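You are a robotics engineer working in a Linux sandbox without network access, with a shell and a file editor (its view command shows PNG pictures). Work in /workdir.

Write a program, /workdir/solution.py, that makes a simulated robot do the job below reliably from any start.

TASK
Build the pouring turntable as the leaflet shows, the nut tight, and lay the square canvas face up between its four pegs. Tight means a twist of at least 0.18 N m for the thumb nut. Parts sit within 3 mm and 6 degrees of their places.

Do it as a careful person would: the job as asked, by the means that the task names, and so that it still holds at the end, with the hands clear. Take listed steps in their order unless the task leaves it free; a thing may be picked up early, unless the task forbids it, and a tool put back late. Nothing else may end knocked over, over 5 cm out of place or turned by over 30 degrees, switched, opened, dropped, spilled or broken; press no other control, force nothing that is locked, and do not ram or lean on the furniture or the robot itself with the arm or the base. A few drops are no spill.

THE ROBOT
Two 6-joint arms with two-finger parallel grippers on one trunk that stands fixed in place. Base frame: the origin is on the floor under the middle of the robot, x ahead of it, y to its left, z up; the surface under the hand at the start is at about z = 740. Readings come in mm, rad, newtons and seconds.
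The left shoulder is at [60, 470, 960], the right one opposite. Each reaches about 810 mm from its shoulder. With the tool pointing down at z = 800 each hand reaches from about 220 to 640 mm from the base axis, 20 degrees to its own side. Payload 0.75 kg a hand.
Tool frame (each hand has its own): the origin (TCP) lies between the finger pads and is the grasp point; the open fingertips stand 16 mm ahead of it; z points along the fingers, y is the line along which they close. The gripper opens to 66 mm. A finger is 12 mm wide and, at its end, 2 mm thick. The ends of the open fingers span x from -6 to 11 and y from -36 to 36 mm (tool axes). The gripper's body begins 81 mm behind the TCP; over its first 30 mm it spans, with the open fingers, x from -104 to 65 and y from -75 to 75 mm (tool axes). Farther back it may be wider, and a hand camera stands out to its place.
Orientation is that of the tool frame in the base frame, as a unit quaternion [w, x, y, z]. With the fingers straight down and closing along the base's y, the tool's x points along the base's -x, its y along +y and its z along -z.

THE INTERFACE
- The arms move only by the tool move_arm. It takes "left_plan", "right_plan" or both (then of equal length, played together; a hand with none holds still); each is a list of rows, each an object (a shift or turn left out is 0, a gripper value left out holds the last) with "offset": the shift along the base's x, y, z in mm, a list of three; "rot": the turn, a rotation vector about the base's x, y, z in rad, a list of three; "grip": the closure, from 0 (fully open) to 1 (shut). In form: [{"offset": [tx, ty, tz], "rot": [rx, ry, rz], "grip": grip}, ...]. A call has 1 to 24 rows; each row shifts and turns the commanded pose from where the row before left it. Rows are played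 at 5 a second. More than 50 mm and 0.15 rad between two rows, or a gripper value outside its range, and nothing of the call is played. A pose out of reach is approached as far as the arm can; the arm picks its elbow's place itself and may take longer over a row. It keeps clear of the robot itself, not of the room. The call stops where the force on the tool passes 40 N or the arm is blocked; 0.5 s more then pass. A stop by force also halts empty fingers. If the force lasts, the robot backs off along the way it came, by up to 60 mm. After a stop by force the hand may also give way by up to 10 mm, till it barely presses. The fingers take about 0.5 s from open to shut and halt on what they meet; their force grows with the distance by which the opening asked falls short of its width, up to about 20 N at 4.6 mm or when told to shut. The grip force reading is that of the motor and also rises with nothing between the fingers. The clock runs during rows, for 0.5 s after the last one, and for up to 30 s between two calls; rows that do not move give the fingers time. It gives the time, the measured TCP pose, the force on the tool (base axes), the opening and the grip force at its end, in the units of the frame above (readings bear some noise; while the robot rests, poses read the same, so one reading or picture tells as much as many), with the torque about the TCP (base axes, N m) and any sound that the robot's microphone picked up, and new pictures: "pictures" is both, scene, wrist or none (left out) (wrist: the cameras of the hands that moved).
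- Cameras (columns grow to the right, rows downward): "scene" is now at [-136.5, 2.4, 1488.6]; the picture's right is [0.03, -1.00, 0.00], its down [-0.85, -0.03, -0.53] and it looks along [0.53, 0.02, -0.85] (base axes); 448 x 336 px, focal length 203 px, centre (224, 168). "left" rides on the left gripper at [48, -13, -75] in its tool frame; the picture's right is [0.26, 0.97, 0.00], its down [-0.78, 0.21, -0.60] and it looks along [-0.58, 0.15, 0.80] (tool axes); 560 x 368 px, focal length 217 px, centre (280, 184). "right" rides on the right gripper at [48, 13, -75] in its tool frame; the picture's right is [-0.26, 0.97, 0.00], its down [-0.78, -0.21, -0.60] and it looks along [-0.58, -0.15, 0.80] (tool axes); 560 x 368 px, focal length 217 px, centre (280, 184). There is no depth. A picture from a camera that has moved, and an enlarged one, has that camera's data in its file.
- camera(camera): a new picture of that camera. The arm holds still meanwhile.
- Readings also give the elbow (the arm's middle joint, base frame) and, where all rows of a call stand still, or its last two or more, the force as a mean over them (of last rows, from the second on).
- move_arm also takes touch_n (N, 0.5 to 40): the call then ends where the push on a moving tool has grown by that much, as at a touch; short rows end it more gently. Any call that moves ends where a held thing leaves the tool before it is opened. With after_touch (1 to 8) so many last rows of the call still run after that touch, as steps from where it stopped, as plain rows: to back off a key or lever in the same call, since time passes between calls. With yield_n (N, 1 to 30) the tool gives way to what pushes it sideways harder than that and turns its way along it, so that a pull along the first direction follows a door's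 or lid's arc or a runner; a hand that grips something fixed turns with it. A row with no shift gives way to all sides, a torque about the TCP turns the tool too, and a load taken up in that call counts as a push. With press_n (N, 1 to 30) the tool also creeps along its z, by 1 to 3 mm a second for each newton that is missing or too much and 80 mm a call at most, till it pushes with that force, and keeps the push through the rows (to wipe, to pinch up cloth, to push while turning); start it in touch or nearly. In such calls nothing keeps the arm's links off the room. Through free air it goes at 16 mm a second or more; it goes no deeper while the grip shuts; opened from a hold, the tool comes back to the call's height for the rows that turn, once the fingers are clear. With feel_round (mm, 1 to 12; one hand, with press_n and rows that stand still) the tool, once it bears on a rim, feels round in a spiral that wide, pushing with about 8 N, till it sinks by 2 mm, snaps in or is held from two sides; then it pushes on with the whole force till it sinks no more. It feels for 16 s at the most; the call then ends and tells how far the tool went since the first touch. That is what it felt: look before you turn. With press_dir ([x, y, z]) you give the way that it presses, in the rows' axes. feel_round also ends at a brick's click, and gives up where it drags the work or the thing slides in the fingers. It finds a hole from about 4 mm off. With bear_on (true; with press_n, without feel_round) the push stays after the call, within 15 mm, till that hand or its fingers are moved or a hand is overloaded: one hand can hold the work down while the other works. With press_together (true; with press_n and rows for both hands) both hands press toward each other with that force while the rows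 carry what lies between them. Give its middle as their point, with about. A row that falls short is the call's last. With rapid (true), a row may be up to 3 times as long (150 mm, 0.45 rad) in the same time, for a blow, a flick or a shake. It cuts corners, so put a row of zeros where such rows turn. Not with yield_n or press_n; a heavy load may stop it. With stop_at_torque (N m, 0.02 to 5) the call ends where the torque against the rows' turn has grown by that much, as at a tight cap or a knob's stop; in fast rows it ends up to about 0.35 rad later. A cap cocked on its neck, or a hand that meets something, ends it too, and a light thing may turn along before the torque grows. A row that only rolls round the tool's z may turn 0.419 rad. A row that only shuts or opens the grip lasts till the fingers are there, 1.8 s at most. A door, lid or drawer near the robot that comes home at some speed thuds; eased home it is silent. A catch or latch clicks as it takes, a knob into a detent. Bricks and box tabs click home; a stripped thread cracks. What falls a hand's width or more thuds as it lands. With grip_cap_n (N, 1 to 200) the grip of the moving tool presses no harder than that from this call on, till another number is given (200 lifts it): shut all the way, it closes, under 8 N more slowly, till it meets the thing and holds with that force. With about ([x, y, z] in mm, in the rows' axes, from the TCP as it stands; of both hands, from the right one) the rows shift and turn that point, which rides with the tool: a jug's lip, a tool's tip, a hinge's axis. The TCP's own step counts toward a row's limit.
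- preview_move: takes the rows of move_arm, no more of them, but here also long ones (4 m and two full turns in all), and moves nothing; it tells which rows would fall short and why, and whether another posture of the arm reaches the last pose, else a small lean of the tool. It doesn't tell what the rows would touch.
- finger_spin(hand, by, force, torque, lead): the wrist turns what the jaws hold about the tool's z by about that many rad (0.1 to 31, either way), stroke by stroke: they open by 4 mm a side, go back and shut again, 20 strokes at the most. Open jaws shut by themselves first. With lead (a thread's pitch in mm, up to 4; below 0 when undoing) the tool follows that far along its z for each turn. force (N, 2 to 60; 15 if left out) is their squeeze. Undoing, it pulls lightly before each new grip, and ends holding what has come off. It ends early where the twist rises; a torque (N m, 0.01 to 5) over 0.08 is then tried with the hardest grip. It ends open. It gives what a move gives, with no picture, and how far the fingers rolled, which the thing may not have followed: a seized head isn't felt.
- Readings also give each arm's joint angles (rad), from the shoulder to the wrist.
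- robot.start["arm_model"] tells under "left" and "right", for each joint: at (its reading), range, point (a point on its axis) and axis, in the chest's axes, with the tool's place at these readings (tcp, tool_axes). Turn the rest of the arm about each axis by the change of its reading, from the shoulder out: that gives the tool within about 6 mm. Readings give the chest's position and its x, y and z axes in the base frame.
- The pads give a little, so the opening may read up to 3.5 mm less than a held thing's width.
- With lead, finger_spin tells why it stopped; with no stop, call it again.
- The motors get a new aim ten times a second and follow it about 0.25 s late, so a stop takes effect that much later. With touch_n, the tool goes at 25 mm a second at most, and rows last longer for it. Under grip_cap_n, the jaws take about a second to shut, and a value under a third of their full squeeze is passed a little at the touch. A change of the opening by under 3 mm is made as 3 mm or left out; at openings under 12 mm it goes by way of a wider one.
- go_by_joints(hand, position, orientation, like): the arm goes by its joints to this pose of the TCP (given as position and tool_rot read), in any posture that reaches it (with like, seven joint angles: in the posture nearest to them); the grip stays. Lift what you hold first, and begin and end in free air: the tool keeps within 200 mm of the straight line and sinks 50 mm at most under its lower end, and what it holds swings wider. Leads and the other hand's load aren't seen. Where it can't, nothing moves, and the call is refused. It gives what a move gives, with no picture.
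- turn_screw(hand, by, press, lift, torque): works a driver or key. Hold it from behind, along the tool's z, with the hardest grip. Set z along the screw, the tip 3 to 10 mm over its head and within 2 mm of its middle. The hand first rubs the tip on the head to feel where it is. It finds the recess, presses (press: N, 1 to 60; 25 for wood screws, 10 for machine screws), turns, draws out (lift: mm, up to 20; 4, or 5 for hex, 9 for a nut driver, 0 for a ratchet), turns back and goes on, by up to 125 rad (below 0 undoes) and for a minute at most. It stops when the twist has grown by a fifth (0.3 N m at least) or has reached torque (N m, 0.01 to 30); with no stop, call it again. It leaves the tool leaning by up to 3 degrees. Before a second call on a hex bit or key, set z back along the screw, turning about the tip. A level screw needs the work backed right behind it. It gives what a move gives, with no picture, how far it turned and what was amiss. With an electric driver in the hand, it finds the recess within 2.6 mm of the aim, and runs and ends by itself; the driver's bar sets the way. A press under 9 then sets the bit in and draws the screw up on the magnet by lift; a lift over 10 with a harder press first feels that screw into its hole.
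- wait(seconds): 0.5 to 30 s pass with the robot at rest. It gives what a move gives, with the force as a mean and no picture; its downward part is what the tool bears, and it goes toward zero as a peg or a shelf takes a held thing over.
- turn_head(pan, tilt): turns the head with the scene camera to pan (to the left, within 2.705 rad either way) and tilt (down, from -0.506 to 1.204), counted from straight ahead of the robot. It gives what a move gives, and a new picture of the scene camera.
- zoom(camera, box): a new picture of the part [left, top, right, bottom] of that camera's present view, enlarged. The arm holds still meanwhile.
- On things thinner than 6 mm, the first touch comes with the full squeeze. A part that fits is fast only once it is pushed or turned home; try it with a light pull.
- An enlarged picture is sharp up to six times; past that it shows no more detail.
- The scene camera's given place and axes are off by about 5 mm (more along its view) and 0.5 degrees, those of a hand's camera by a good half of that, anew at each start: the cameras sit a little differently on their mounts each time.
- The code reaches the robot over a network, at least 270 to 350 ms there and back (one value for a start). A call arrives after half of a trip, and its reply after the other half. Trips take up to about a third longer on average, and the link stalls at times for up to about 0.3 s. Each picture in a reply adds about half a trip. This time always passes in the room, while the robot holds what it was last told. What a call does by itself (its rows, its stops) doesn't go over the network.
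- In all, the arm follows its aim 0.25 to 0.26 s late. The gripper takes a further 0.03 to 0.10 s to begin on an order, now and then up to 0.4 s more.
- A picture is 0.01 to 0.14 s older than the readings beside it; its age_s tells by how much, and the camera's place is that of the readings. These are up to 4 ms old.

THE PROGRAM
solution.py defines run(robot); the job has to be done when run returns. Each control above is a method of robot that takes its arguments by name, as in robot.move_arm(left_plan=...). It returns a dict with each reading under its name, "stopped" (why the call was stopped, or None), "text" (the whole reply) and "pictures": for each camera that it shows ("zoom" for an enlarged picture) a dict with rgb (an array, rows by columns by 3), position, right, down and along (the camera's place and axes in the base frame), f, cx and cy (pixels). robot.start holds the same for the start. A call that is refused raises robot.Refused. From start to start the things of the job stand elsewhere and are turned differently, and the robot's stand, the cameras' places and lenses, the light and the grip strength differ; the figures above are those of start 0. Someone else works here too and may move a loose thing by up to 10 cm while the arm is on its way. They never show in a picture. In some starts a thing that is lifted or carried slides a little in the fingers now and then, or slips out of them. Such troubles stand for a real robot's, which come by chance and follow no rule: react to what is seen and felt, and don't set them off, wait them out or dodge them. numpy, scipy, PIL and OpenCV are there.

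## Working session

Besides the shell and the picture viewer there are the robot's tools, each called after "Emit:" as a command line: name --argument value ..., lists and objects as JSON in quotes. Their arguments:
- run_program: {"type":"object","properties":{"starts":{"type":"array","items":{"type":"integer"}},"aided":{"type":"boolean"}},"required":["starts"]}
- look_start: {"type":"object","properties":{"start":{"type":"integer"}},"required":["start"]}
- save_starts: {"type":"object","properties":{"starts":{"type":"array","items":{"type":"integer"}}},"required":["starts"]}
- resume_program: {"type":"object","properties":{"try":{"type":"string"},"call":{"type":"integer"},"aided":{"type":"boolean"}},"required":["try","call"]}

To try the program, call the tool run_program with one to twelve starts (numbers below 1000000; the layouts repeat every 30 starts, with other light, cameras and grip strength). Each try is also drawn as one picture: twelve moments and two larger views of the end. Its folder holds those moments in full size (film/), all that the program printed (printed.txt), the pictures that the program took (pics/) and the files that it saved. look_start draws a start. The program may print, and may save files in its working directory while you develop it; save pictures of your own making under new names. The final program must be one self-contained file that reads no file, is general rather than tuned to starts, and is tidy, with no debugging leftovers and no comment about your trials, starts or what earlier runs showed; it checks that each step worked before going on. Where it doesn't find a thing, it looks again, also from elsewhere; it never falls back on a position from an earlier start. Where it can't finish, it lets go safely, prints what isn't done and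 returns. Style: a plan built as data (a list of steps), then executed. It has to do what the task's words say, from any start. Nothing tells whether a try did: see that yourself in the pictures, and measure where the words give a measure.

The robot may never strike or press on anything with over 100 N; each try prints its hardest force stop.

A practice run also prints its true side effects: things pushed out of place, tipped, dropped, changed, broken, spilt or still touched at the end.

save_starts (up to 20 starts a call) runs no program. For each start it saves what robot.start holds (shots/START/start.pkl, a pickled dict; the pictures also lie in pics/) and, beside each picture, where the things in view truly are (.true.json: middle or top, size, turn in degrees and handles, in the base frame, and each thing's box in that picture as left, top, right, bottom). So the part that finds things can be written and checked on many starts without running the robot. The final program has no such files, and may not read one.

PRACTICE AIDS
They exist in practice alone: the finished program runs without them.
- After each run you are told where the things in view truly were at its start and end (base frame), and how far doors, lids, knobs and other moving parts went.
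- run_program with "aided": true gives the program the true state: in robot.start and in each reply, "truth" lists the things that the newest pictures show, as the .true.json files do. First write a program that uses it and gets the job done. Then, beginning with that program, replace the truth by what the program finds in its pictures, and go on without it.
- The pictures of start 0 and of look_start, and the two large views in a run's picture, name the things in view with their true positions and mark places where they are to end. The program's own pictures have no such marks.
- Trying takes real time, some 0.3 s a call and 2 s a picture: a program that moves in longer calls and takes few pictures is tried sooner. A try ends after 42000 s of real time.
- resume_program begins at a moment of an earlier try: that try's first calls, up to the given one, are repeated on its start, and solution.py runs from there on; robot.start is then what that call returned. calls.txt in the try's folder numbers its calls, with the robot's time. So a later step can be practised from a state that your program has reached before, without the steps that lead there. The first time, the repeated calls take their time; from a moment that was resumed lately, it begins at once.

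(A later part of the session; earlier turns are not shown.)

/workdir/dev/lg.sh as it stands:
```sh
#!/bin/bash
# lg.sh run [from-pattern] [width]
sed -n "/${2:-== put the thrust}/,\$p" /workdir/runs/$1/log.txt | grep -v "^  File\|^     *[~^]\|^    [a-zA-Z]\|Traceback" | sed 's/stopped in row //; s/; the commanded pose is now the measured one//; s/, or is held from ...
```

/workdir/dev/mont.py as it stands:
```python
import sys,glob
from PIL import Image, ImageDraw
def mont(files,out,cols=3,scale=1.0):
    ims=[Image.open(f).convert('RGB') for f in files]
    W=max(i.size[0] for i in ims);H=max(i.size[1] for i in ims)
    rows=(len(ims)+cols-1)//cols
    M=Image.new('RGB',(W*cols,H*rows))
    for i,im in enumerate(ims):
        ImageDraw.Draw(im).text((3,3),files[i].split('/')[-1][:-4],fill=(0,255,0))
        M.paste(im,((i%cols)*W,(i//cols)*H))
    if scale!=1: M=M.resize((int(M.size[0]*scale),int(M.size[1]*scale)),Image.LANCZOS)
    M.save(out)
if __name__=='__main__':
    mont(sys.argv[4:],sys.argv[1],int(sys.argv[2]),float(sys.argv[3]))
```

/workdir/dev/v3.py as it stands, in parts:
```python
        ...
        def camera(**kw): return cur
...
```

View /workdir/runs/069_start110/film.png

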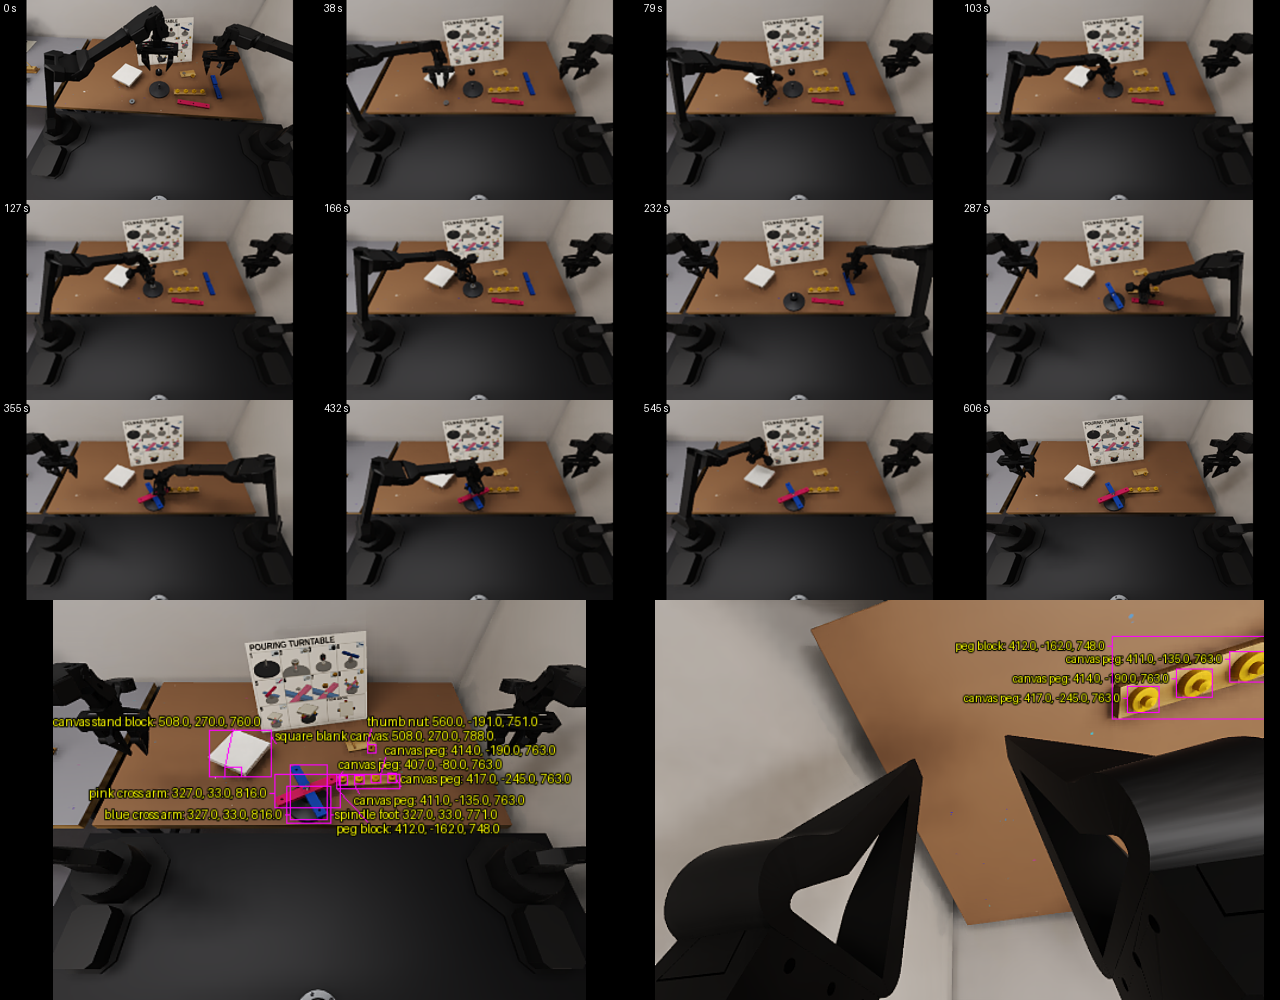

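```bash
cd /workdir && dev/lg.sh 070_start111 "== slide" 210 | head -120
```

```text
== slide the foot within reach of both hands 
shove right [-199.87   57.28    0.  ]
#121 pic27 right: *foot 0.74/0.7(-3.8,7.8,0.1), *hub 0.66/2.0(-3.7,7.0,0.4)
#125 pic28 right: canvas 0.88/3.8, *foot 0.73/0.7(-3.8,7.7,0.1), *hub 0.67/2.4(-3.7,6.9,0.4)
   left [ 0.11 -0.09  3.62]
   haul [-49.25  21.63  -0.  ] [17.6  6.  -2.3]
   haul [-31.01  11.41  -0.  ] [12.9  0.7 -1.5]
   haul [-29.88  10.99  -0.  ] [15.6 -4.2  0.6]
#141 pic29 right: *foot 0.83/0.8(-4.7,7.1,0.1), *hub 0.67/1.4(-4.5,7.2,0.3)
shove left [  1.7  -44.04   0.  ]
#145 pic30 left: *foot 0.79/1.0(-4.9,6.9,0.1), *hub 0.66/1.5(-4.5,7.0,0.3)
#149 pic31 left: *foot 0.62/1.0(-5.0,6.9,0.1), *hub 0.65/1.7(-4.7,7.1,0.3)
   left [-0.58 -0.27  1.35]
   haul [-10.95 -16.44   0.  ] [-8.8 21.8  6.2]
#163 pic32 left: *foot 0.76/0.5(-3.9,7.4,0.1), *hub 0.66/1.5(-4.4,7.7,0.3)
== put the blue arm on the stud blue arm
move blue arm right 1.67 lean 0.15
#167 pic33 right: foot 0.61/1.4(-4.2,7.4,0.1), washer! 0.00/0.0, *blue arm 0.82/0.9(-3.9,7.1,0.0)
#171 pic34 right: foot 0.40/1.1(-4.3,7.3,0.1), *blue arm 0.76/1.3(-4.0,7.0,0.0)
   left [ 0.01 -0.44  0.8 ]
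#179 pic35 right: *foot 0.51/1.7(-4.4,6.8,0.2), *hub 0.38/0.4(-5.0,7.1,0.4), *blue arm 0.73/1.0(-5.0,6.1,0.0)
#182 pic36 right: *foot 0.54/0.5(-4.4,6.8,0.2), *hub 0.48/0.4(-5.0,7.0,0.4), *blue arm 0.74/0.2(-4.7,5.8,-0.2)
   lower 3 | 26.0 e1.2 F2 | 21.9 e0.4 F2 | 18.7 e1.7 F2 | 15.4 e0.3 F2 | 10.9 e0.9 F3 | 6.7 e0.9 F3 | 0.8 e1.0 F3
#193 pic37 right: *foot 0.68/0.7(-4.5,6.7,0.2), *hub 0.56/0.9(-5.1,5.9,-0.7), *blue arm 0.79/0.5(-4.6,5.9,-0.2)
   miss [0.8  0.67 0.92]
#199 pic38 right: *foot 0.68/2.3(-4.5,6.7,0.2), *hub 0.68/1.2(-5.1,5.8,0.3)
#200 pic39 right: foot 0.62/1.1(-4.5,6.6,0.2), *blue arm 0.78/0.7(-4.5,5.8,0.1)
   gauge blue arm [0.78 0.78 0.78 0.75 0.59 0.51 0.49 0.36 0.37] [ 0.6   0.33 -0.03] (-4.7,5.6,-0.2)
== put the pink arm across it pink arm
move pink arm right 1.39 lean 0.15
#202 pic40 right: foot 0.61/1.3(-4.3,6.6,0.2), *pink arm 0.63/2.9(-4.9,-55.7,0.1)
#207 pic41 right: *pink arm 0.70/2.3(-5.1,-75.5,-0.3)
   left [0.33 0.47 0.52]
#219 pic42 right: peg block! 0.02/0.2, peg! 0.00/0.0, *foot 0.58/0.6(-4.4,6.5,0.2), *blue arm 0.84/0.5(-4.6,5.3,-0.2), *pink arm 0.61/0.8(-40.4,78.9,-2.4)
#222 pic43 right: peg block! 0.11/0.7, peg! 0.00/0.0, *foot! 0.19/1.0(-4.5,6.5,0.2), *blue arm 0.82/4.0(-4.8,5.3,-0.1), *pink arm 0.66/0.4(-39.5,79.4,-1.3)
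   lower 2 | 13.5 e1.1 F2 | 11.3 e0.8 F2 | 5.6 e1.6 F0 | 4.4 e0.7 F6 | 4.1 e1.1 F9
   felt [ 2.39 -1.49  3.26]
   lower 2 | 3.2 e2.6 F4
#239 pic44 right: hub! 0.23/2.1, *foot! 0.00/0.0(-4.3,6.3,0.2), *blue arm 0.81/5.2(-3.6,7.9,-1.1), *pink arm 0.69/1.1(-36.8,81.7,11.4)
   miss [-0.05 -0.47  8.62]
#241 pic45 right: peg block! 0.15/0.6, *foot 0.52/0.8(-4.3,6.4,0.2), *blue arm 0.83/5.5(-3.9,6.2,-0.2), *pink arm 0.64/0.7(-37.0,80.2,12.2)
#244 pic46 right: peg block! 0.12/0.9, *foot 0.58/1.3(-4.2,6.3,0.2), *blue arm 0.82/2.9(-4.2,6.1,-0.1), *pink arm 0.66/0.6(-35.8,81.3,-0.4)
   lower 1 | 11.8 e1.1 F2 | 7.0 e0.7 F3 | 5.8 e0.7 F8
   felt [1.86 0.12 3.91]
   lower 1 | 4.2 e2.0 F4
#258 pic47 right: *foot 0.38/0.6(-4.3,6.2,0.2), *blue arm 0.83/2.6(-4.1,6.9,-0.1), *pink arm 0.64/1.1(-33.2,81.9,12.0)
#262 pic48 right: peg block! 0.01/0.0, *foot! 0.00/0.0(-4.4,6.2,0.2), *blue arm 0.77/1.9(-4.3,6.8,-0.1), *pink arm 0.64/0.3(-32.8,83.3,-0.2)
   lower 1 | 16.1 e1.3 F2 | 10.8 e0.7 F2 | 9.7 e1.2 F2 | 7.3 e1.7 F6
#271 STOPPED 1 (right hand): it sank and bears again
   felt [0.53 0.91 3.62]
   lower 1 | 3.6 e1.5 F3
#274 pic49 right: hub! 0.31/1.5, *foot! 0.00/0.0(-4.3,6.1,0.2), *blue arm 0.69/5.0(-5.0,6.6,-0.1), *pink arm 0.67/1.1(-32.6,82.4,10.6)
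   miss [-0.26  1.27  8.73]
#276 pic50 right: peg block! 0.16/1.2, *foot! 0.00/0.0(-4.3,6.2,0.2), *blue arm 0.81/2.5(-4.9,5.8,-0.1), *pink arm 0.62/0.3(-33.0,81.4,11.3)
#281 pic51 right: peg block! 0.39/0.3, *foot! 0.00/0.0(-4.3,6.2,0.2), *blue arm 0.75/1.3(-5.0,5.8,-0.1), *pink arm 0.55/0.8(-31.2,82.3,11.2)
   lower 1 | 11.4 e0.6 F-0 | 11.4 e1.1 F0 | 10.6 e1.2 F3 | 10.3 e1.7 F5 | 9.3 e2.3 F9
   felt [-2.92  0.73 10.88]
   lower 1 | 10.1 e3.7 F5 | 9.9 e3.5 F2 | 9.6 e3.8 F8
!! TROUBLE the pink arm does not go into its place
== recover
#306 pic55 scene: foot 0.71/1.1(-4.0,5.7,0.2)
#306 pic55 scene: foot 0.70/1.1(-3.7,6.0,0.2)
#306 pic55 scene: pink arm! 0.15/1.4
== put the pink arm across it pink arm
#308 pic56 right: *foot! 0.00/0.0(-3.8,6.3,0.2), *blue arm 0.79/1.4(-3.9,6.6,-0.1), *pink arm 0.55/2.6(23.2,-65.0,29.7)
   askew [  2.26  -1.18 -49.33   0.33   0.13  -0.02]
!! TROUBLE the pink arm cannot be put down as it is held
== recover
   lower 6 | 46.6 e9.2 F7 | 40.8 e3.1 F4 | 38.5 e1.5 F5 | 35.7 e1.4 F7 | 33.1 e1.8 F6 | 29.3 e2.0 F6 | 25.1 e3.7 F2 | 25.0 e4.2 F4 | 23.5 e4.2 F2 | 22.8 e4.1 F3 | 21.7 e5.0 F3 | 18.2 e2.5 F2 | 16.6 e0.6 F2 | 13
#341 pic60 scene: blue arm! 0.17/1.2, foot 0.53/3.5(-6.5,-7.4,0.2), hub! 0.42/3.3
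#341 pic60 scene: blue arm! 0.16/1.3, foot 0.62/3.8(-6.2,-7.1,0.2), hub! 0.41/3.3
#341 pic60 scene: 
  turntable 0.74 True
  merit 0.83 tilt 0
  discover pink arm [ 325. -100.  740.] (-3.2,6.7,0.0) (0, 0):0.83
== put the pink arm across it pink arm
#344 pic61 right: foot 0.49/0.4(-3.6,7.6,0.2)
  merit 0.86 tilt 0
  discover pink arm [ 325. -100.  740.] (-2.9,7.2,0.1) (0, 0):0.86 (0, 1):0.37
move pink arm right 1.48 lean 0.15
#348 pic63 right: foot 0.58/1.6(-3.9,8.1,0.2), *pink arm 0.83/0.9(-3.3,7.4,0.0)
#351 pic64 right: foot 0.57/1.1(-4.0,8.2,0.2), *pink arm 0.82/1.1(-3.3,7.4,-0.0)
   left [ 0.31 -0.31  0.49]
#359 pic65 right: *foot 0.77/0.9(-4.2,7.7,0.2), *blue arm 0.83/0.8(-3.9,7.8,-0.0), *pink arm 0.75/0.8(-3.8,8.0,0.5)
#362 pic66 right: *foot 0.63/0.9(-4.3,7.8,0.2), *blue arm 0.85/2.3(-3.9,8.1,-0.0), *pink arm 0.75/0.3(-3.2,7.7,-0.1)
   lower 2 | 16.1 e0.8 F2 | 15.9 e2.0 F4 | 15.6 e2.1 F5
#371 STOPPED 1 (right hand): it sank and bears again
   felt [0.4  0.39 7.6 ]
   lower 2 | 7.9 e1.3 F1 | 6.9 e2.6 F3 | 4.0 e2.0 F7 | 3.6 e2.1 F10
#377 pic67 right: *foot 0.72/0.9(-4.3,7.8,0.2), *blue arm! 0.79/3.2(-3.8,7.1,0.0), *pink arm 0.79/1.5(-3.2,7.8,0.2)
   miss [-2.41  0.46 10.36]
#379 pic68 right: *foot 0.65/0.8(-4.3,7.9,0.2), *blue arm 0.83/1.2(-3.6,7.2,0.0), *pink arm 0.78/0.5(-2.9,7.7,-0.4)
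   askew [ -2.03  -3.26 -46.12  -0.22   0.08   0.01]
#381 pic69 right: *foot 0.72/0.7(-4.3,7.9,0.2), *blue arm 0.84/1.3(-3.6,7.3,0.0), *pink arm 0.75/0.7(-3.3,7.4,0.0)
#384 pic70 right: *foot 0.66/0.4(-4.3,7.9,0.2), *blue arm 0.85/1.3(-3.6,7.5,0.0), *pink arm 0.74/0.3(-3.2,7.7,-0.3)
   lower 2 | 15.6 e1.9 F5 | 12.0 e1.2 F-0 | 5.8 e0.9 F3 | 5.7 e0.5 F5
#392 STOPPED 1 (right hand): it sank and bears again
   felt [-0.59 -1.47  5.6 ]
   lower 2 | 4.3 e2.2 F4 | 3.3 e2.1 F8
#396 pic71 right: *foot 0.75/0.5(-4.3,7.9,0.2), *blue arm 0.66/3.1(-4.6,7.5,0.0), *pink arm 0.80/1.2(-3.8,7.2,0.6)
   miss [-1.77 -0.56  9.63]
#398 pic72 right: *foot 0.67/0.7(-4.3,7.8,0.2), *blue arm 0.80/1.1(-3.5,7.4,0.0), *pink arm 0.76/0.4(-3.7,7.6,-0.1)
#403 pic73 right: *foot 0.77/0.3(-4.3,7.8,0.2), *blue arm! 0.00/0.0(-3.5,7.3,0.0), *pink arm 0.75/1.0(-3.4,7.3,0.1)
   lower 1 | 15.6 e2.0 F1 | 13.9 e1.1 F1 | 12.0 e0.9 F3 | 12.0 e0.9 F5
   felt [-0.93  1.12 10.95]
   lower 1 | 10.6 e1.5 F4 | 10.7 e1.6 F8
#420 pic74 right: *foot 0.61/0.8(-4.3,7.6,0.2), *blue arm 0.79/3.7(-4.4,7.9,0.0), *pink arm 0.75/0.9(-3.6,8.3,0.4)
   askew [ -1.75  -0.81 -45.42  -0.41   0.16   0.05]
#423 pic75 right: *foot! 0.00/0.0(-4.3,7.6,0.2), *blue arm! 0.00/0.0(-4.4,7.9,0.0), *pink arm 0.76/2.2(-3.9,5.5,0.2)
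#424 pic76 right: *foot! 0.00/0.0(-4.3,7.6,0.2), *blue arm! 0.00/0.0(-4.4,7.9,0.0), *pink arm 0.79/1.4(-3.8,5.5,1.4)
!! TROUBLE the blue arm is not where it should be
== recover
   lower 2 | 45.9 e1.0 F2 | 42.8 e1.2 F3 | 40.2 e1.6 F3 | 37.3 e1.1 F2 | 36.3 e0.6 F6 | 35.3 e1.1 F5 | 32.6 e0.7 F4 | 30.7 e1.0 F6 | 28.0 e0.4 F5 | 25.1 e0.6 F5 | 23.0 e0.5 F5 | 18.8 e1.1 F2 | 16.9 e1.6 F4 | 14
#458 pic80 scene: foot 0.71/0.7(-4.2,7.5,0.2)
#458 pic80 scene: foot 0.69/1.2(-4.0,7.5,0.2)
#458 pic80 scene: 
  merit 0.81 tilt 0
  discover pink arm [ 322. -149.  740.] (-2.7,5.9,-0.0) (0, 0):0.81
== put the pink arm across it pink arm
#461 pic81 right: foot 0.48/0.5(-4.1,7.3,0.2)
```

```bash
cd /workdir && dev/lg.sh 070_start111 "== put the washer" 200 | head -50; python3 dev/mont.py /tmp/m.png 3 1 runs/070_start111/ov0{40,41,42,43,44,56}.jpg
```

```text
== put the washer on the stud washer
move washer right 1.09 lean 0.3
#504 pic90 right: *washer 0.86/0.7(-2.7,7.4,0.1)
#509 pic91 right: *washer 0.86/0.4(-2.8,7.4,0.2)
   left [-0.59  0.4   0.52]
#517 pic92 right: *foot 0.47/0.4(-4.1,7.2,0.1), *hub 0.73/1.3(-3.7,7.3,0.4), *washer 0.85/0.3(-3.5,7.4,1.2)
#522 pic93 right: *foot 0.60/0.4(-4.1,7.2,0.1), *hub 0.71/1.2(-3.7,7.2,0.4), *washer 0.86/0.2(-3.1,7.3,0.5)
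   lower 3 | 11.8 e0.1 F1 | 11.7 e0.1 F1 | 11.6 e1.1 F2 | 8.4 e1.5 F1 | 7.1 e0.6 F2 | 7.7 e2.0 F4 | 4.5 e0.4 F3
#538 pic94 right: *foot 0.68/0.3(-4.1,7.2,0.1), *hub 0.61/1.3(-3.7,7.2,0.4), *washer 0.87/2.3(-3.3,6.8,0.6)
   miss [ 0.32 -0.42  3.73]
#543 pic95 right: pink arm 0.72/5.1, *foot! 0.00/0.0(-4.3,7.3,0.1), *hub 0.40/1.3(-3.0,7.4,0.3)
#544 pic96 right: pink arm 0.76/3.4, blue arm 0.66/3.9, hub 0.53/3.8, *washer 0.80/0.4(-2.9,6.0,0.7)
   gauge washer [0.81 0.81 0.81 0.  ] [ 0.   -0.28  0.62] (-2.8,6.1,0.5)
== set the thumb nut on the stud nut
#548 pic97 right: 
  merit 0.86 tilt 0
  discover nut [ 592. -207.  748.] (-2.5,7.4,0.4) (8, 0):0.86
!! TROUBLE the nut cannot be brought to its place
== recover
#558 pic102 scene: foot 0.66/0.9(-4.4,7.1,0.1)
#558 pic102 scene: foot 0.64/1.3(-4.4,7.1,0.1), hub! 0.26/1.4
#558 pic102 scene: 
== set the thumb nut on the stud nut
#560 pic103 right: 
  merit 0.74 tilt 0
  discover nut [ 592. -206.  748.] (-1.7,7.6,0.6) (8, 0):0.74 (8, 1):0.45
!! TROUBLE the nut cannot be brought to its place
== recover
#569 pic108 scene: foot 0.66/0.9(-4.4,7.1,0.1)
#569 pic108 scene: foot 0.63/1.2(-4.4,7.1,0.1), hub! 0.32/1.5
#569 pic108 scene: 
== set the thumb nut on the stud nut
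#572 pic109 right: 
  merit 0.68 tilt 0
  discover nut [ 592. -207.  748.] (-2.3,7.4,0.5) (8, 0):0.68 (8, 1):0.48
!! TROUBLE the nut cannot be brought to its place
== recover
#583 pic114 scene: foot 0.66/0.9(-4.4,7.1,0.1)
#583 pic114 scene: foot 0.62/1.2(-4.3,7.1,0.1), hub! 0.29/0.8
#583 pic114 scene: 
== set the thumb nut on the stud nut
#585 pic115 right: 
  merit 0.74 tilt 0
  discover nut [ 592. -207.  748.] (-1.7,7.2,0.5) (8, 0):0.74 (8, 1):0.45 (8, 2):0.19!
!! TROUBLE the nut cannot be brought to its place
== recover
#594 pic120 scene: foot 0.66/0.9(-4.4,7.1,0.1)
#594 pic120 scene: foot 0.63/1.3(-4.3,7.1,0.1), hub! 0.30/1.0
#594 pic120 scene: 
== set the thumb nut on the stud nut
```

View /tmp/m.png

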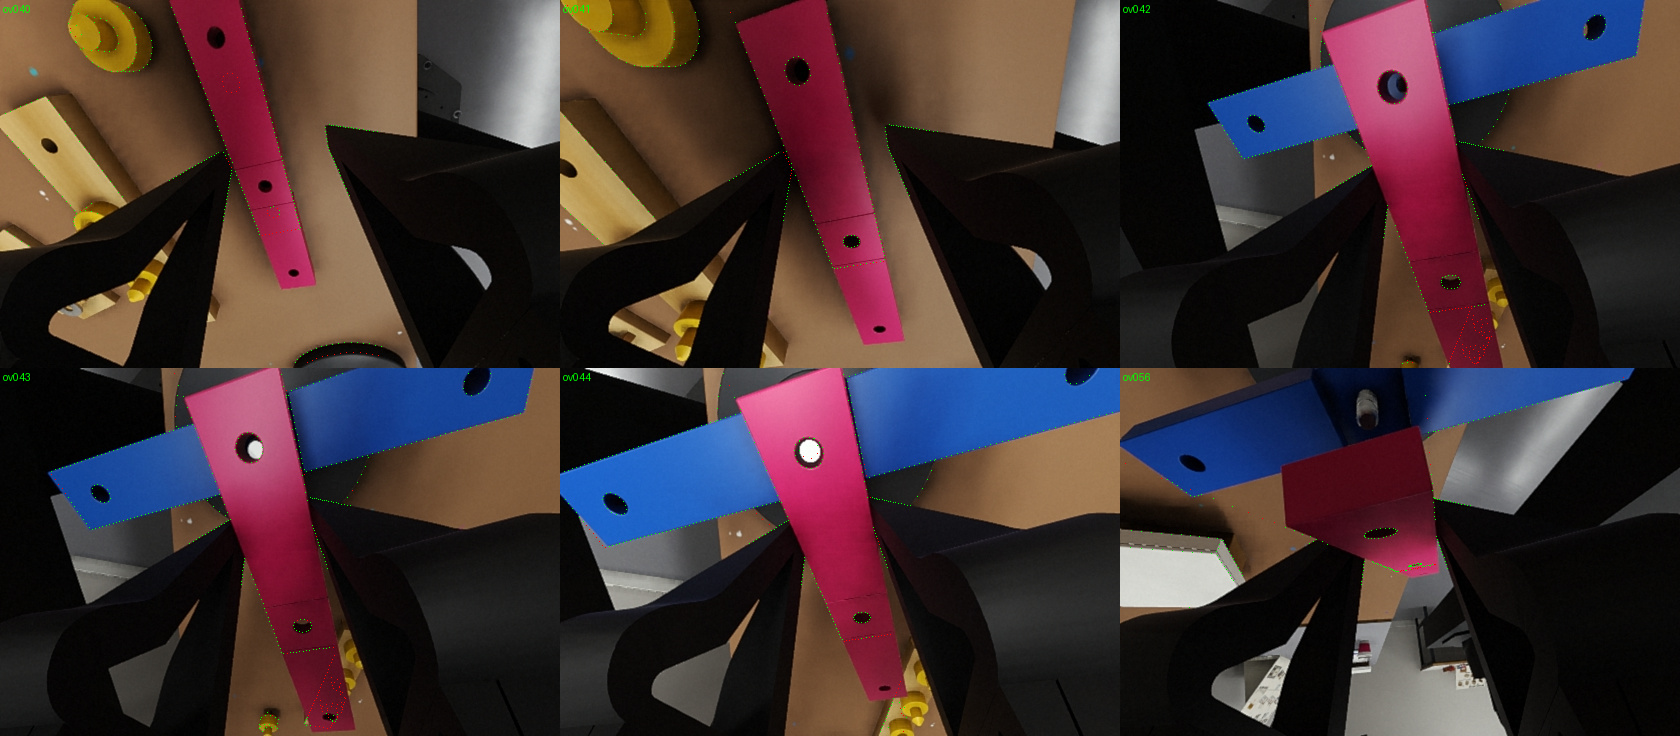

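```bash
cd /workdir && awk '{printf "%s:%s:%s ", $1,$2,substr($4,1,4)} END{print ""}' runs/069_start111/calls.txt | tr ' ' '\n' | sed -n 150,235p | tr '\n' ' '; echo; echo; awk '{printf "%s:%s:%s ", $1,$2,substr($4,1,4)} END{print ""}' runs/069_start110/calls.txt | tr ' ' '\n' | sed -n 195,341p | tr '\n' ' '; cat dev/fake.py | head -40; cat dev/mkckpt.py | head -30; ls runs/070_start11[01]/*.pkl | tr '\n' ' '
```

```text
150:276.3:move 151:278.6:move 152:280.1:move 153:281.4:move 154:282.5:move 155:283.6:move 156:284.7:move 157:286.4:move 158:288.4:move 159:288.8:came 160:294.4:move 161:296.0:move 162:301.3:move 163:301.6:came 164:303.1:move 165:304.4:move 166:305.4:move 167:305.8:came 168:307.2:move 169:308.3:move 170:309.4:move 171:310.5:move 172:311.6:move 173:312.7:move 174:313.8:move 175:314.8:move 176:316.3:move 177:318.2:move 178:323.7:move 179:324.1:zoom 180:325.8:move 181:326.1:zoom 182:327.6:move 183:328.6:move 184:329.8:move 185:330.9:move 186:331.9:move 187:333.3:move 188:334.4:move 189:335.4:move 190:336.5:move 191:337.6:move 192:338.7:move 193:339.8:move 194:340.8:move 195:341.9:move 196:343.0:move 197:343.3:came 198:344.8:move 199:346.2:move 200:348.5:move 201:348.9:came 202:349.7:zoom 203:352.6:move 204:357.2:move 205:357.6:came 206:358.4:zoom 207:377.8:move 208:378.9:move 209:384.0:move 210:385.4:turn 211:385.9:zoom 212:386.5:zoom 213:387.1:zoom 214:400.7:move 215:402.9:move 216:403.3:came 217:403.9:zoom 218:408.3:move 219:408.6:came 220:409.4:zoom 221:422.6:move 222:424.3:move 223:430.1:move 224:432.4:move 225:432.8:came 226:433.4:zoom 227:439.5:move 228:441.8:move 229:445.1:move 230:445.5:came 231:453.0:move 232:457.9:move 233:458.4:came 234:459.0:zoom 235:464.4:move 

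195:309.7:move 196:310.8:move 197:311.8:move 198:312.8:move 199:313.8:move 200:314.8:move 201:315.8:move 202:316.8:move 203:317.8:move 204:318.2:came 205:319.6:move 206:320.6:move 207:322.0:move 208:323.6:move 209:323.9:came 210:324.7:zoom 211:327.3:move 212:332.9:move 213:334.1:move 214:334.4:came 215:335.8:move 216:337.0:move 217:338.0:move 218:338.3:came 219:339.6:move 220:340.6:move 221:341.7:move 222:342.7:move 223:344.1:move 224:345.9:move 225:349.6:move 226:349.9:zoom 227:351.7:move 228:352.8:move 229:353.1:zoom 230:354.5:move 231:355.5:move 232:356.5:move 233:357.5:move 234:357.8:came 235:359.2:move 236:361.0:move 237:362.9:move 238:363.2:came 239:363.8:zoom 240:370.1:move 241:375.2:move 242:375.5:came 243:376.2:zoom 244:379.1:move 245:381.6:move 246:382.6:move 247:387.4:move 248:388.7:turn 249:389.2:zoom 250:389.7:zoom 251:390.1:zoom 252:396.8:move 253:397.1:came 254:397.8:zoom 255:399.9:move 256:403.9:move 257:404.2:came 258:406.0:move 259:407.0:move 260:408.2:move 261:409.2:move 262:409.5:came 263:410.8:move 264:411.9:move 265:412.9:move 266:430.7:move 267:431.7:move 268:432.7:move 269:434.5:move 270:436.0:move 271:436.3:came 272:437.0:zoom 273:438.4:move 274:440.9:move 275:441.9:move 276:446.5:move 277:447.8:turn 278:448.3:zoom 279:448.8:zoom 280:449.3:zoom 281:458.7:move 282:462.6:move 283:462.9:came 284:463.4:zoom 285:468.6:move 286:472.0:move 287:472.3:came 288:472.9:zoom 289:478.1:move 290:480.5:move 291:481.5:move 292:486.8:move 293:488.1:turn 294:488.6:zoom 295:489.1:zoom 296:489.6:zoom 297:496.3:move 298:497.5:move 299:497.9:came 300:498.5:zoom 301:504.3:move 302:505.3:move 303:506.3:move 304:508.6:move 305:509.6:move 306:515.2:move 307:516.2:move 308:517.5:turn 309:518.0:zoom 310:518.5:zoom 311:519.0:zoom 312:522.2:move 313:527.7:move 314:528.0:came 315:528.5:zoom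 316:534.7:move 317:539.0:move 318:539.3:came 319:539.8:zoom 320:544.9:move 321:545.9:move 322:548.3:move 323:549.4:move 324:554.8:move 325:556.1:turn 326:556.6:zoom 327:557.1:zoom 328:557.5:zoom 329:566.6:move 330:572.3:move 331:572.6:came 332:573.1:zoom 333:583.6:move 334:585.5:move 335:590.7:move 336:591.0:came 337:591.6:zoom 338:596.9:move 339:599.3:move 340:600.3:move 341:605.4:move import sys,json,pickle,glob,time
for f in sorted(glob.glob('src/*.py')): exec(open(f).read())
np.set_printoptions(linewidth=200,suppress=True,precision=2)
LOG=['']
def dlog(*a): pass
NAMES={'spindle foot':'foot','square blank canvas':'canvas','blue cross arm':'blue arm','pink cross arm':'pink arm','peg block':'peg block','washer board':'washer board','turntable hub':'hub','thrust bearing':'bearing','canvas peg':'peg','steel washer':'washer','thumb nut':'nut','leaflet':'leaflet'}
def truth(s):
    seen={}
    for c in ['scene','left','right']:
        for t in json.load(open(f'shots/{s}/pics/000_{c}.true.json'))['things']: seen[(t['name'],tuple(t['centre']))]=t
    return list(seen.values())
def fake(s):
    class Rb: start=pickle.load(open(f'shots/{s}/start.pkl','rb'))
    B=Builder(Rb);b=B.bench
    for t in truth(s):
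        n=NAMES.get(t['name'])
        if not n: continue
        th=next(x for x in b.all(n) if not x.known);c=t['centre'];yaw=math.radians(t['yaw'])
        if n=='leaflet': T=shift(c[0],c[1],TABLE)@turn_z(yaw+math.pi/2)@shift(-71.5)
        else: T=shift(c[0],c[1],round(c[2]-th.shape.height/2+.3))@turn_z(yaw)
        b.world.put(th,None,T,np.zeros(6))
    for n in ('canvas','washer'):
        if b[n].known and (n=='canvas' or b['washer board'].known): b.add_support(b[n])
    return B,b
def assemble(b,upto):
    w=b.world;z=np.zeros(6)
    w.put(b['bearing'],b['foot'],shift(z=30),z);w.put(b['hub'],b['foot'],shift(z=41),z)
def fill(b):
    w=b.world;z=np.zeros(6)
    if not b['pink arm'].known: w.put(b['pink arm'],None,shift(200,b['blue arm'].pose[1,3]-30,TABLE)@turn_z(1.55),z)
def shove(b):
    p=plan_shove(b)
    if p: b['foot'].local=pose(t=p[2])@b['foot'].local
exec(open('/workdir/dev/replay.py').read())
run=sys.argv[1];M=load(run);exec(open('/workdir/dev/ckpt.py').read(),M);M['CKPT_DIR']=f'/workdir/runs/{run}';play(M,run,int(sys.argv[2]))
runs/070_start110/log.pkl runs/070_start110/state_0_0.pkl runs/070_start110/state_104_3.pkl runs/070_start110/state_131_4.pkl runs/070_start110/state_165_5.pkl runs/070_start110/state_202_6.pkl runs/070_start110/state_24_1.pkl runs/070_start110/state_251_7.pkl runs/070_start110/state_292_8.pkl runs/070_start110/state_481_9.pkl runs/070_start110/state_524_10.pkl runs/070_start110/state_563_11.pkl runs/070_start110/state_583_11.pkl runs/070_start110/state_59_2.pkl runs/070_start110/state_634_12.pkl runs/070_start110/state_672_13.pkl runs/070_start111/log.pkl runs/070_start111/state_0_0.pkl runs/070_start111/state_117_3.pkl runs/070_start111/state_163_4.pkl runs/070_start111/state_200_5.pkl runs/070_start111/state_24_1.pkl runs/070_start111/state_306_5.pkl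 runs/070_start111/state_341_5.pkl runs/070_start111/state_458_5.pkl runs/070_start111/state_501_6.pkl runs/070_start111/state_544_7.pkl runs/070_start111/state_558_7.pkl runs/070_start111/state_569_7.pkl runs/070_start111/state_583_7.pkl runs/070_start111/state_594_7.pkl runs/070_start111/state_605_7.pkl runs/070_start111/state_71_2.pkl 
```

```bash
cd /workdir && cat > dev/probe.py <<'E'
def run(robot):
    for cam in ("right", "left"):
        r = robot.camera(camera=cam)
        t = r.get("truth") or []
        t = t.get("things", t) if isinstance(t, dict) else t
        print(cam, r[cam + "_position"], [(x["name"], x["centre"], x.get("yaw"), x.get("tilt")) for x in t if any(k in x["name"] for k in ("arm", "steel", "hub"))])
    robot.zoom(camera="right", box=[140, 0, 420, 184])
E
cp dev/probe.py solution.py
```

```text
(no output)
```

Emit:
resume_program --try "069_start110" --call 238 --aided true

```text
start 110: the program crashed; ended at 364 s after 1 calls; force stops 0; side effects: none; picture: runs/071_start110/film.png
truly, at the start (base frame, mm): spindle foot middle [426.0, 43.0, 771.0], turned 96.0 degrees; thrust bearing middle [316.0, 211.0, 745.0], turned -129.0 degrees; turntable hub middle [577.0, 56.0, 765.0], turned -91.0 degrees; blue cross arm middle [477.0, -347.0, 747.0], turned -175.0 degrees; pink cross arm middle [323.0, -181.0, 747.0], turned -97.0 degrees; steel washer middle [579.0, -129.0, 757.0], turned -76.0 degrees; canvas peg middle [407.0, -80.0, 763.0], turned -87.0 degrees; canvas peg middle [411.0, -135.0, 763.0], turned -87.0 degrees; canvas peg middle [414.0, -190.0, 763.0], turned -87.0 degrees; canvas peg middle [417.0, -245.0, 763.0], turned -87.0 degrees; square blank canvas middle [508.0, 270.0, 788.0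], turned -117.0 degrees; thumb nut middle [560.0, -191.0, 751.0], turned 17.0 degrees; peg block middle [412.0, -162.0, 748.0], turned -87.0 degrees; washer board middle [586.0, -158.0, 748.0], turned -76.0 degrees
truly, at the end (base frame, mm): spindle foot middle [327.0, 33.0, 771.0], turned 95.0 degrees; thrust bearing middle [328.0, 33.0, 775.0], turned 21.0 degrees; turntable hub middle [327.0, 32.0, 806.0], turned -131.0 degrees; blue cross arm middle [327.0, 33.0, 816.0], turned 26.0 degrees; pink cross arm middle [327.0, 33.0, 816.0], turned 116.0 degrees; steel washer middle [328.0, 35.0, 831.0], turned -22.0 degrees; canvas peg middle [407.0, -80.0, 763.0], turned -87.0 degrees; canvas peg middle [411.0, -135.0, 763.0], turned -87.0 degrees; canvas peg middle [414.0, -190.0, 763.0], turned -87.0 degrees; canvas peg middle [417.0, -245.0, 763.0], turned -87.0 degrees; square blank canvas middle [508.0, 270.0, 788.0], turned -117.0 degrees; thumb nut middle [560.0, -191.0, 751.0], turned 17.0 degrees; peg block middle [412.0, -162.0, 748.0], turned -87.0 degrees; canvas stand block middle [508.0, 270.0, 760.0], turned -117.0 degrees; washer board middle [586.0, -158.0, 748.0], turned -76.0 degrees; leaflet middle [780.0, 30.0, 873.0], turned -79.0 degrees
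Traceback (most recent call last):
  File "solution.py", line 6, in run
    print(cam, r[cam + "_position"], [(x["name"], x["centre"], x.get("yaw"), x.get("tilt")) for x in t if any(k in x["name"] for k in ("arm", "steel", "hub"))])
               ~^^^^^^^^^^^^^^^^^^^
KeyError: 'right_position'
```

Emit:
resume_program --try "069_start111" --call 197 --aided true

```text
start 111: the program crashed; ended at 344 s after 1 calls; force stops 0; side effects: spin hub on the floor; spin arm blue is still touched; spin arm blue does not stay where it was left; picture: runs/072_start111/film.png
truly, at the start (base frame, mm): spindle foot middle [524.0, 15.0, 771.0], turned 161.0 degrees; thrust bearing middle [340.0, 268.0, 745.0], turned 180.0 degrees; turntable hub middle [322.0, 142.0, 765.0], turned 73.0 degrees; blue cross arm middle [399.0, -148.0, 747.0], turned 92.0 degrees; pink cross arm middle [332.0, -302.0, 747.0], turned -91.0 degrees; canvas peg middle [459.0, -137.0, 763.0], turned -89.0 degrees; canvas peg middle [461.0, -192.0, 763.0], turned -89.0 degrees; canvas peg middle [462.0, -247.0, 763.0], turned -89.0 degrees; canvas peg middle [390.0, -336.0, 759.0], turned -73.0 degrees; square blank canvas middle [555.0, 255.0, 788.0], turned -101.0 degrees; thumb nut middle [594.0, -214.0, 753.0], turned -148.0 degrees; peg block middle [461.0, -219.0, 748.0], turned -89.0 degrees; canvas stand block middle [555.0, 255.0, 760.0], turned -101.0 degrees; washer board middle [578.0, -194.0, 748.0], turned -73.0 degrees
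truly, at the end (base frame, mm): spindle foot middle [322.0, 37.0, 771.0], turned 161.0 degrees; thrust bearing middle [322.0, 38.0, 775.0], turned 12.0 degrees; turntable hub middle [-201.0, 1169.0, 25.0], turned 143.0 degrees; blue cross arm middle [322.0, 39.0, 816.0], turned -154.0 degrees; pink cross arm middle [332.0, -302.0, 747.0], turned -91.0 degrees; canvas peg middle [459.0, -137.0, 763.0], turned -89.0 degrees; canvas peg middle [461.0, -192.0, 763.0], turned -89.0 degrees; canvas peg middle [462.0, -247.0, 763.0], turned -89.0 degrees; square blank canvas middle [555.0, 255.0, 788.0], turned -101.0 degrees; peg block middle [461.0, -219.0, 748.0], turned -89.0 degrees; canvas stand block middle [555.0, 255.0, 760.0], turned -101.0 degrees; washer board middle [578.0, -194.0, 748.0], turned -73.0 degrees
Traceback (most recent call last):
  File "solution.py", line 6, in run
    print(cam, r[cam + "_position"], [(x["name"], x["centre"], x.get("yaw"), x.get("tilt")) for x in t if any(k in x["name"] for k in ("arm", "steel", "hub"))])
               ~^^^^^^^^^^^^^^^^^^^
KeyError: 'right_position'
```

```bash
cd /workdir; awk '{printf "%s:%s:%s ", $1,$2,substr($4,1,4)} END{print ""}' runs/069_start111/calls.txt | tr ' ' '\n' | sed -n 60,165p | tr '\n' ' '; ls runs/072_start111 runs/072_start111/film runs/072_start111/pics runs/071_start110/pics; cat > dev/probe.py <<'E'
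def run(robot):
    print({k: v for k, v in robot.start.items() if any(w in k for w in ("_position", "gap", "_force", "clock")) or k == "text"})
    for cam in ("right", "left"):
        robot.camera(camera=cam)
    robot.zoom(camera="right", box=[140, 0, 420, 184])
E
cp dev/probe.py solution.py
```

```text
60:129.2:move 61:129.5:came 62:130.3:zoom 63:133.5:move 64:139.3:move 65:142.0:move 66:142.4:came 67:143.0:zoom 68:149.2:move 69:154.8:move 70:155.9:move 71:156.3:came 72:157.8:move 73:158.9:move 74:160.3:move 75:161.4:move 76:161.8:came 77:163.2:move 78:164.2:move 79:165.3:move 80:166.4:move 81:167.5:move 82:169.0:move 83:170.8:move 84:176.4:move 85:176.8:zoom 86:178.5:move 87:179.6:move 88:181.1:move 89:182.2:move 90:182.6:zoom 91:183.9:move 92:185.0:move 93:186.1:move 94:187.2:move 95:188.2:move 96:189.3:move 97:190.4:move 98:191.5:move 99:192.6:move 100:193.8:move 101:194.9:move 102:196.0:move 103:197.0:move 104:198.1:move 105:199.2:move 106:200.3:move 107:200.6:came 108:202.0:move 109:203.6:move 110:205.9:move 111:206.2:came 112:207.0:zoom 113:213.1:move 114:214.6:move 115:220.3:move 116:220.7:came 117:222.1:move 118:223.4:move 119:223.7:came 120:225.2:move 121:226.2:move 122:227.3:move 123:228.4:move 124:229.5:move 125:230.6:move 126:232.1:move 127:238.0:move 128:240.7:move 129:242.4:move 130:244.1:move 131:245.4:move 132:246.7:move 133:247.8:move 134:248.8:move 135:249.9:move 136:251.4:move 137:253.7:move 138:254.0:came 139:260.4:move 140:261.7:move 141:266.6:move 142:266.9:came 143:268.3:move 144:269.6:move 145:270.0:came 146:271.4:move 147:272.4:move 148:273.5:move 149:274.6:move 150:276.3:move 151:278.6:move 152:280.1:move 153:281.4:move 154:282.5:move 155:283.6:move 156:284.7:move 157:286.4:move 158:288.4:move 159:288.8:came 160:294.4:move 161:296.0:move 162:301.3:move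 163:301.6:came 164:303.1:move 165:304.4:move runs/071_start110/pics:
274_right.json
274_right.png
275_right.json
275_right.png

runs/072_start111:
calls.txt
film
film.png
pics
printed.txt
solution.py

runs/072_start111/film:
00_0s.png
01_41s.png
02_60s.png
03_83s.png
04_101s.png
05_119s.png
06_142s.png
07_176s.png
08_207s.png
09_245s.png
10_294s.png
11_344s.png

runs/072_start111/pics:
230_right.json
230_right.png
231_right.json
231_right.png
```

View /workdir/runs/072_start111/film.png

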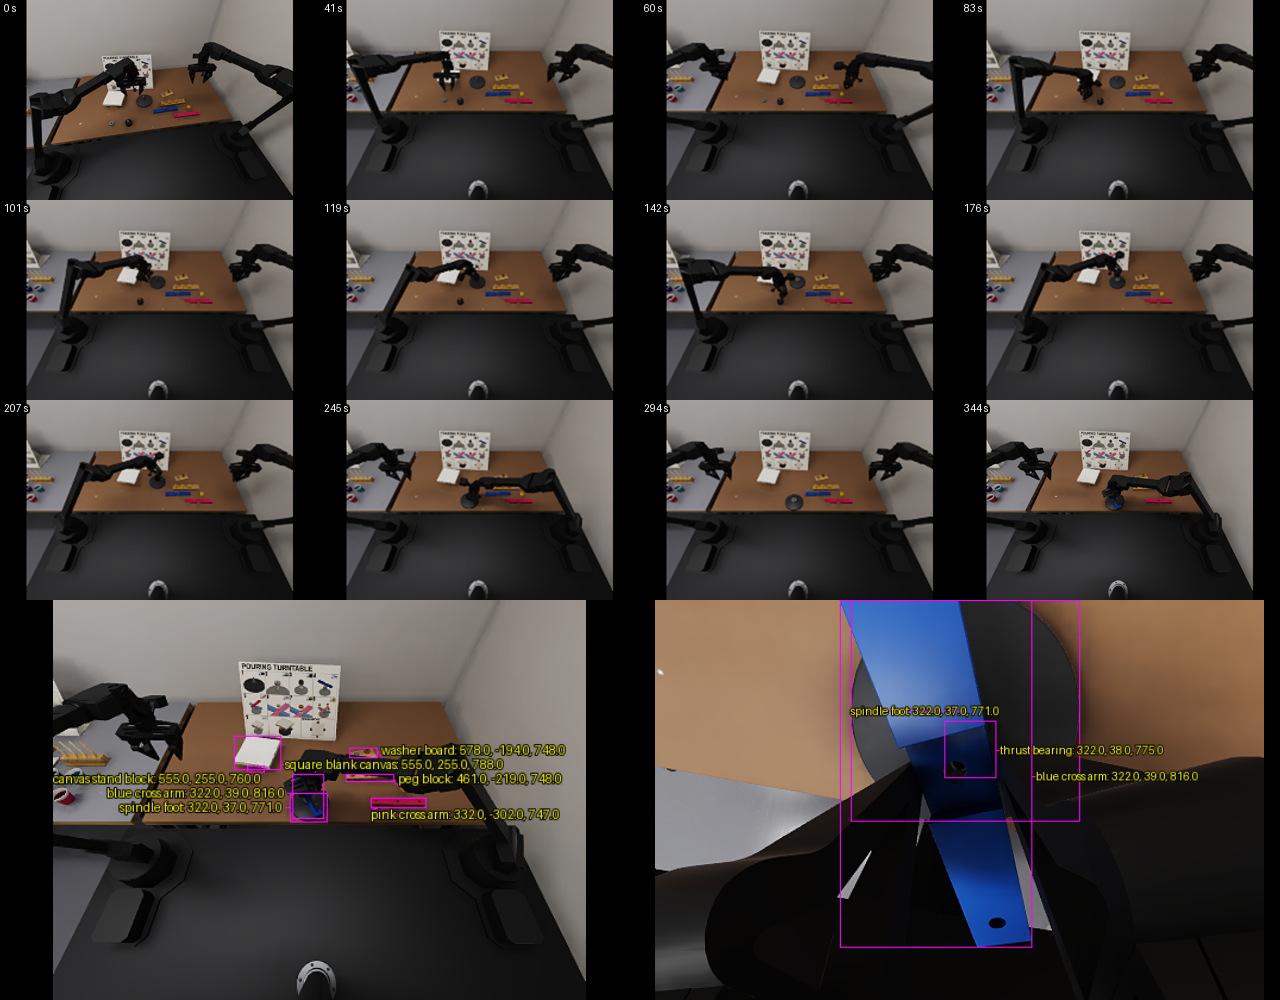

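```bash
cd /workdir && ls && wc -l src/*.py && diff -rq src src_068; ls runs | tail -30
```

```text
dev
final_065.py
final_068.py
listtruth.py
pics
runs
shots
solution.py
src
src_042
src_046
src_048
src_051
src_059
src_064
src_068
start0
state_0_0.pkl
state_121_2.pkl
state_164_3.pkl
state_183_4.pkl
state_227_5.pkl
state_232_6.pkl
state_24_1.pkl
state_264_7.pkl
state_60_2.pkl
state_86_1.pkl
state_98_3.pkl
state_98_4.pkl
   129 src/10_geometry.py
   133 src/20_arm.py
   234 src/30_shapes.py
   103 src/40_vision.py
   377 src/50_world.py
   223 src/60_hand.py
   465 src/70_bench.py
   328 src/80_plans.py
   620 src/85_skills.py
    77 src/90_plan.py
  2689 total
066_start20
066_start23
067_start20
067_start21
067_start23
067_start24
068_start100
068_start101
068_start102
068_start103
068_start104
068_start105
068_start106
068_start107
068_start108
068_start109
069_start110
069_start111
069_start112
069_start113
069_start114
069_start115
069_start116
069_start117
069_start118
069_start119
070_start110
070_start111
071_start110
072_start111
```

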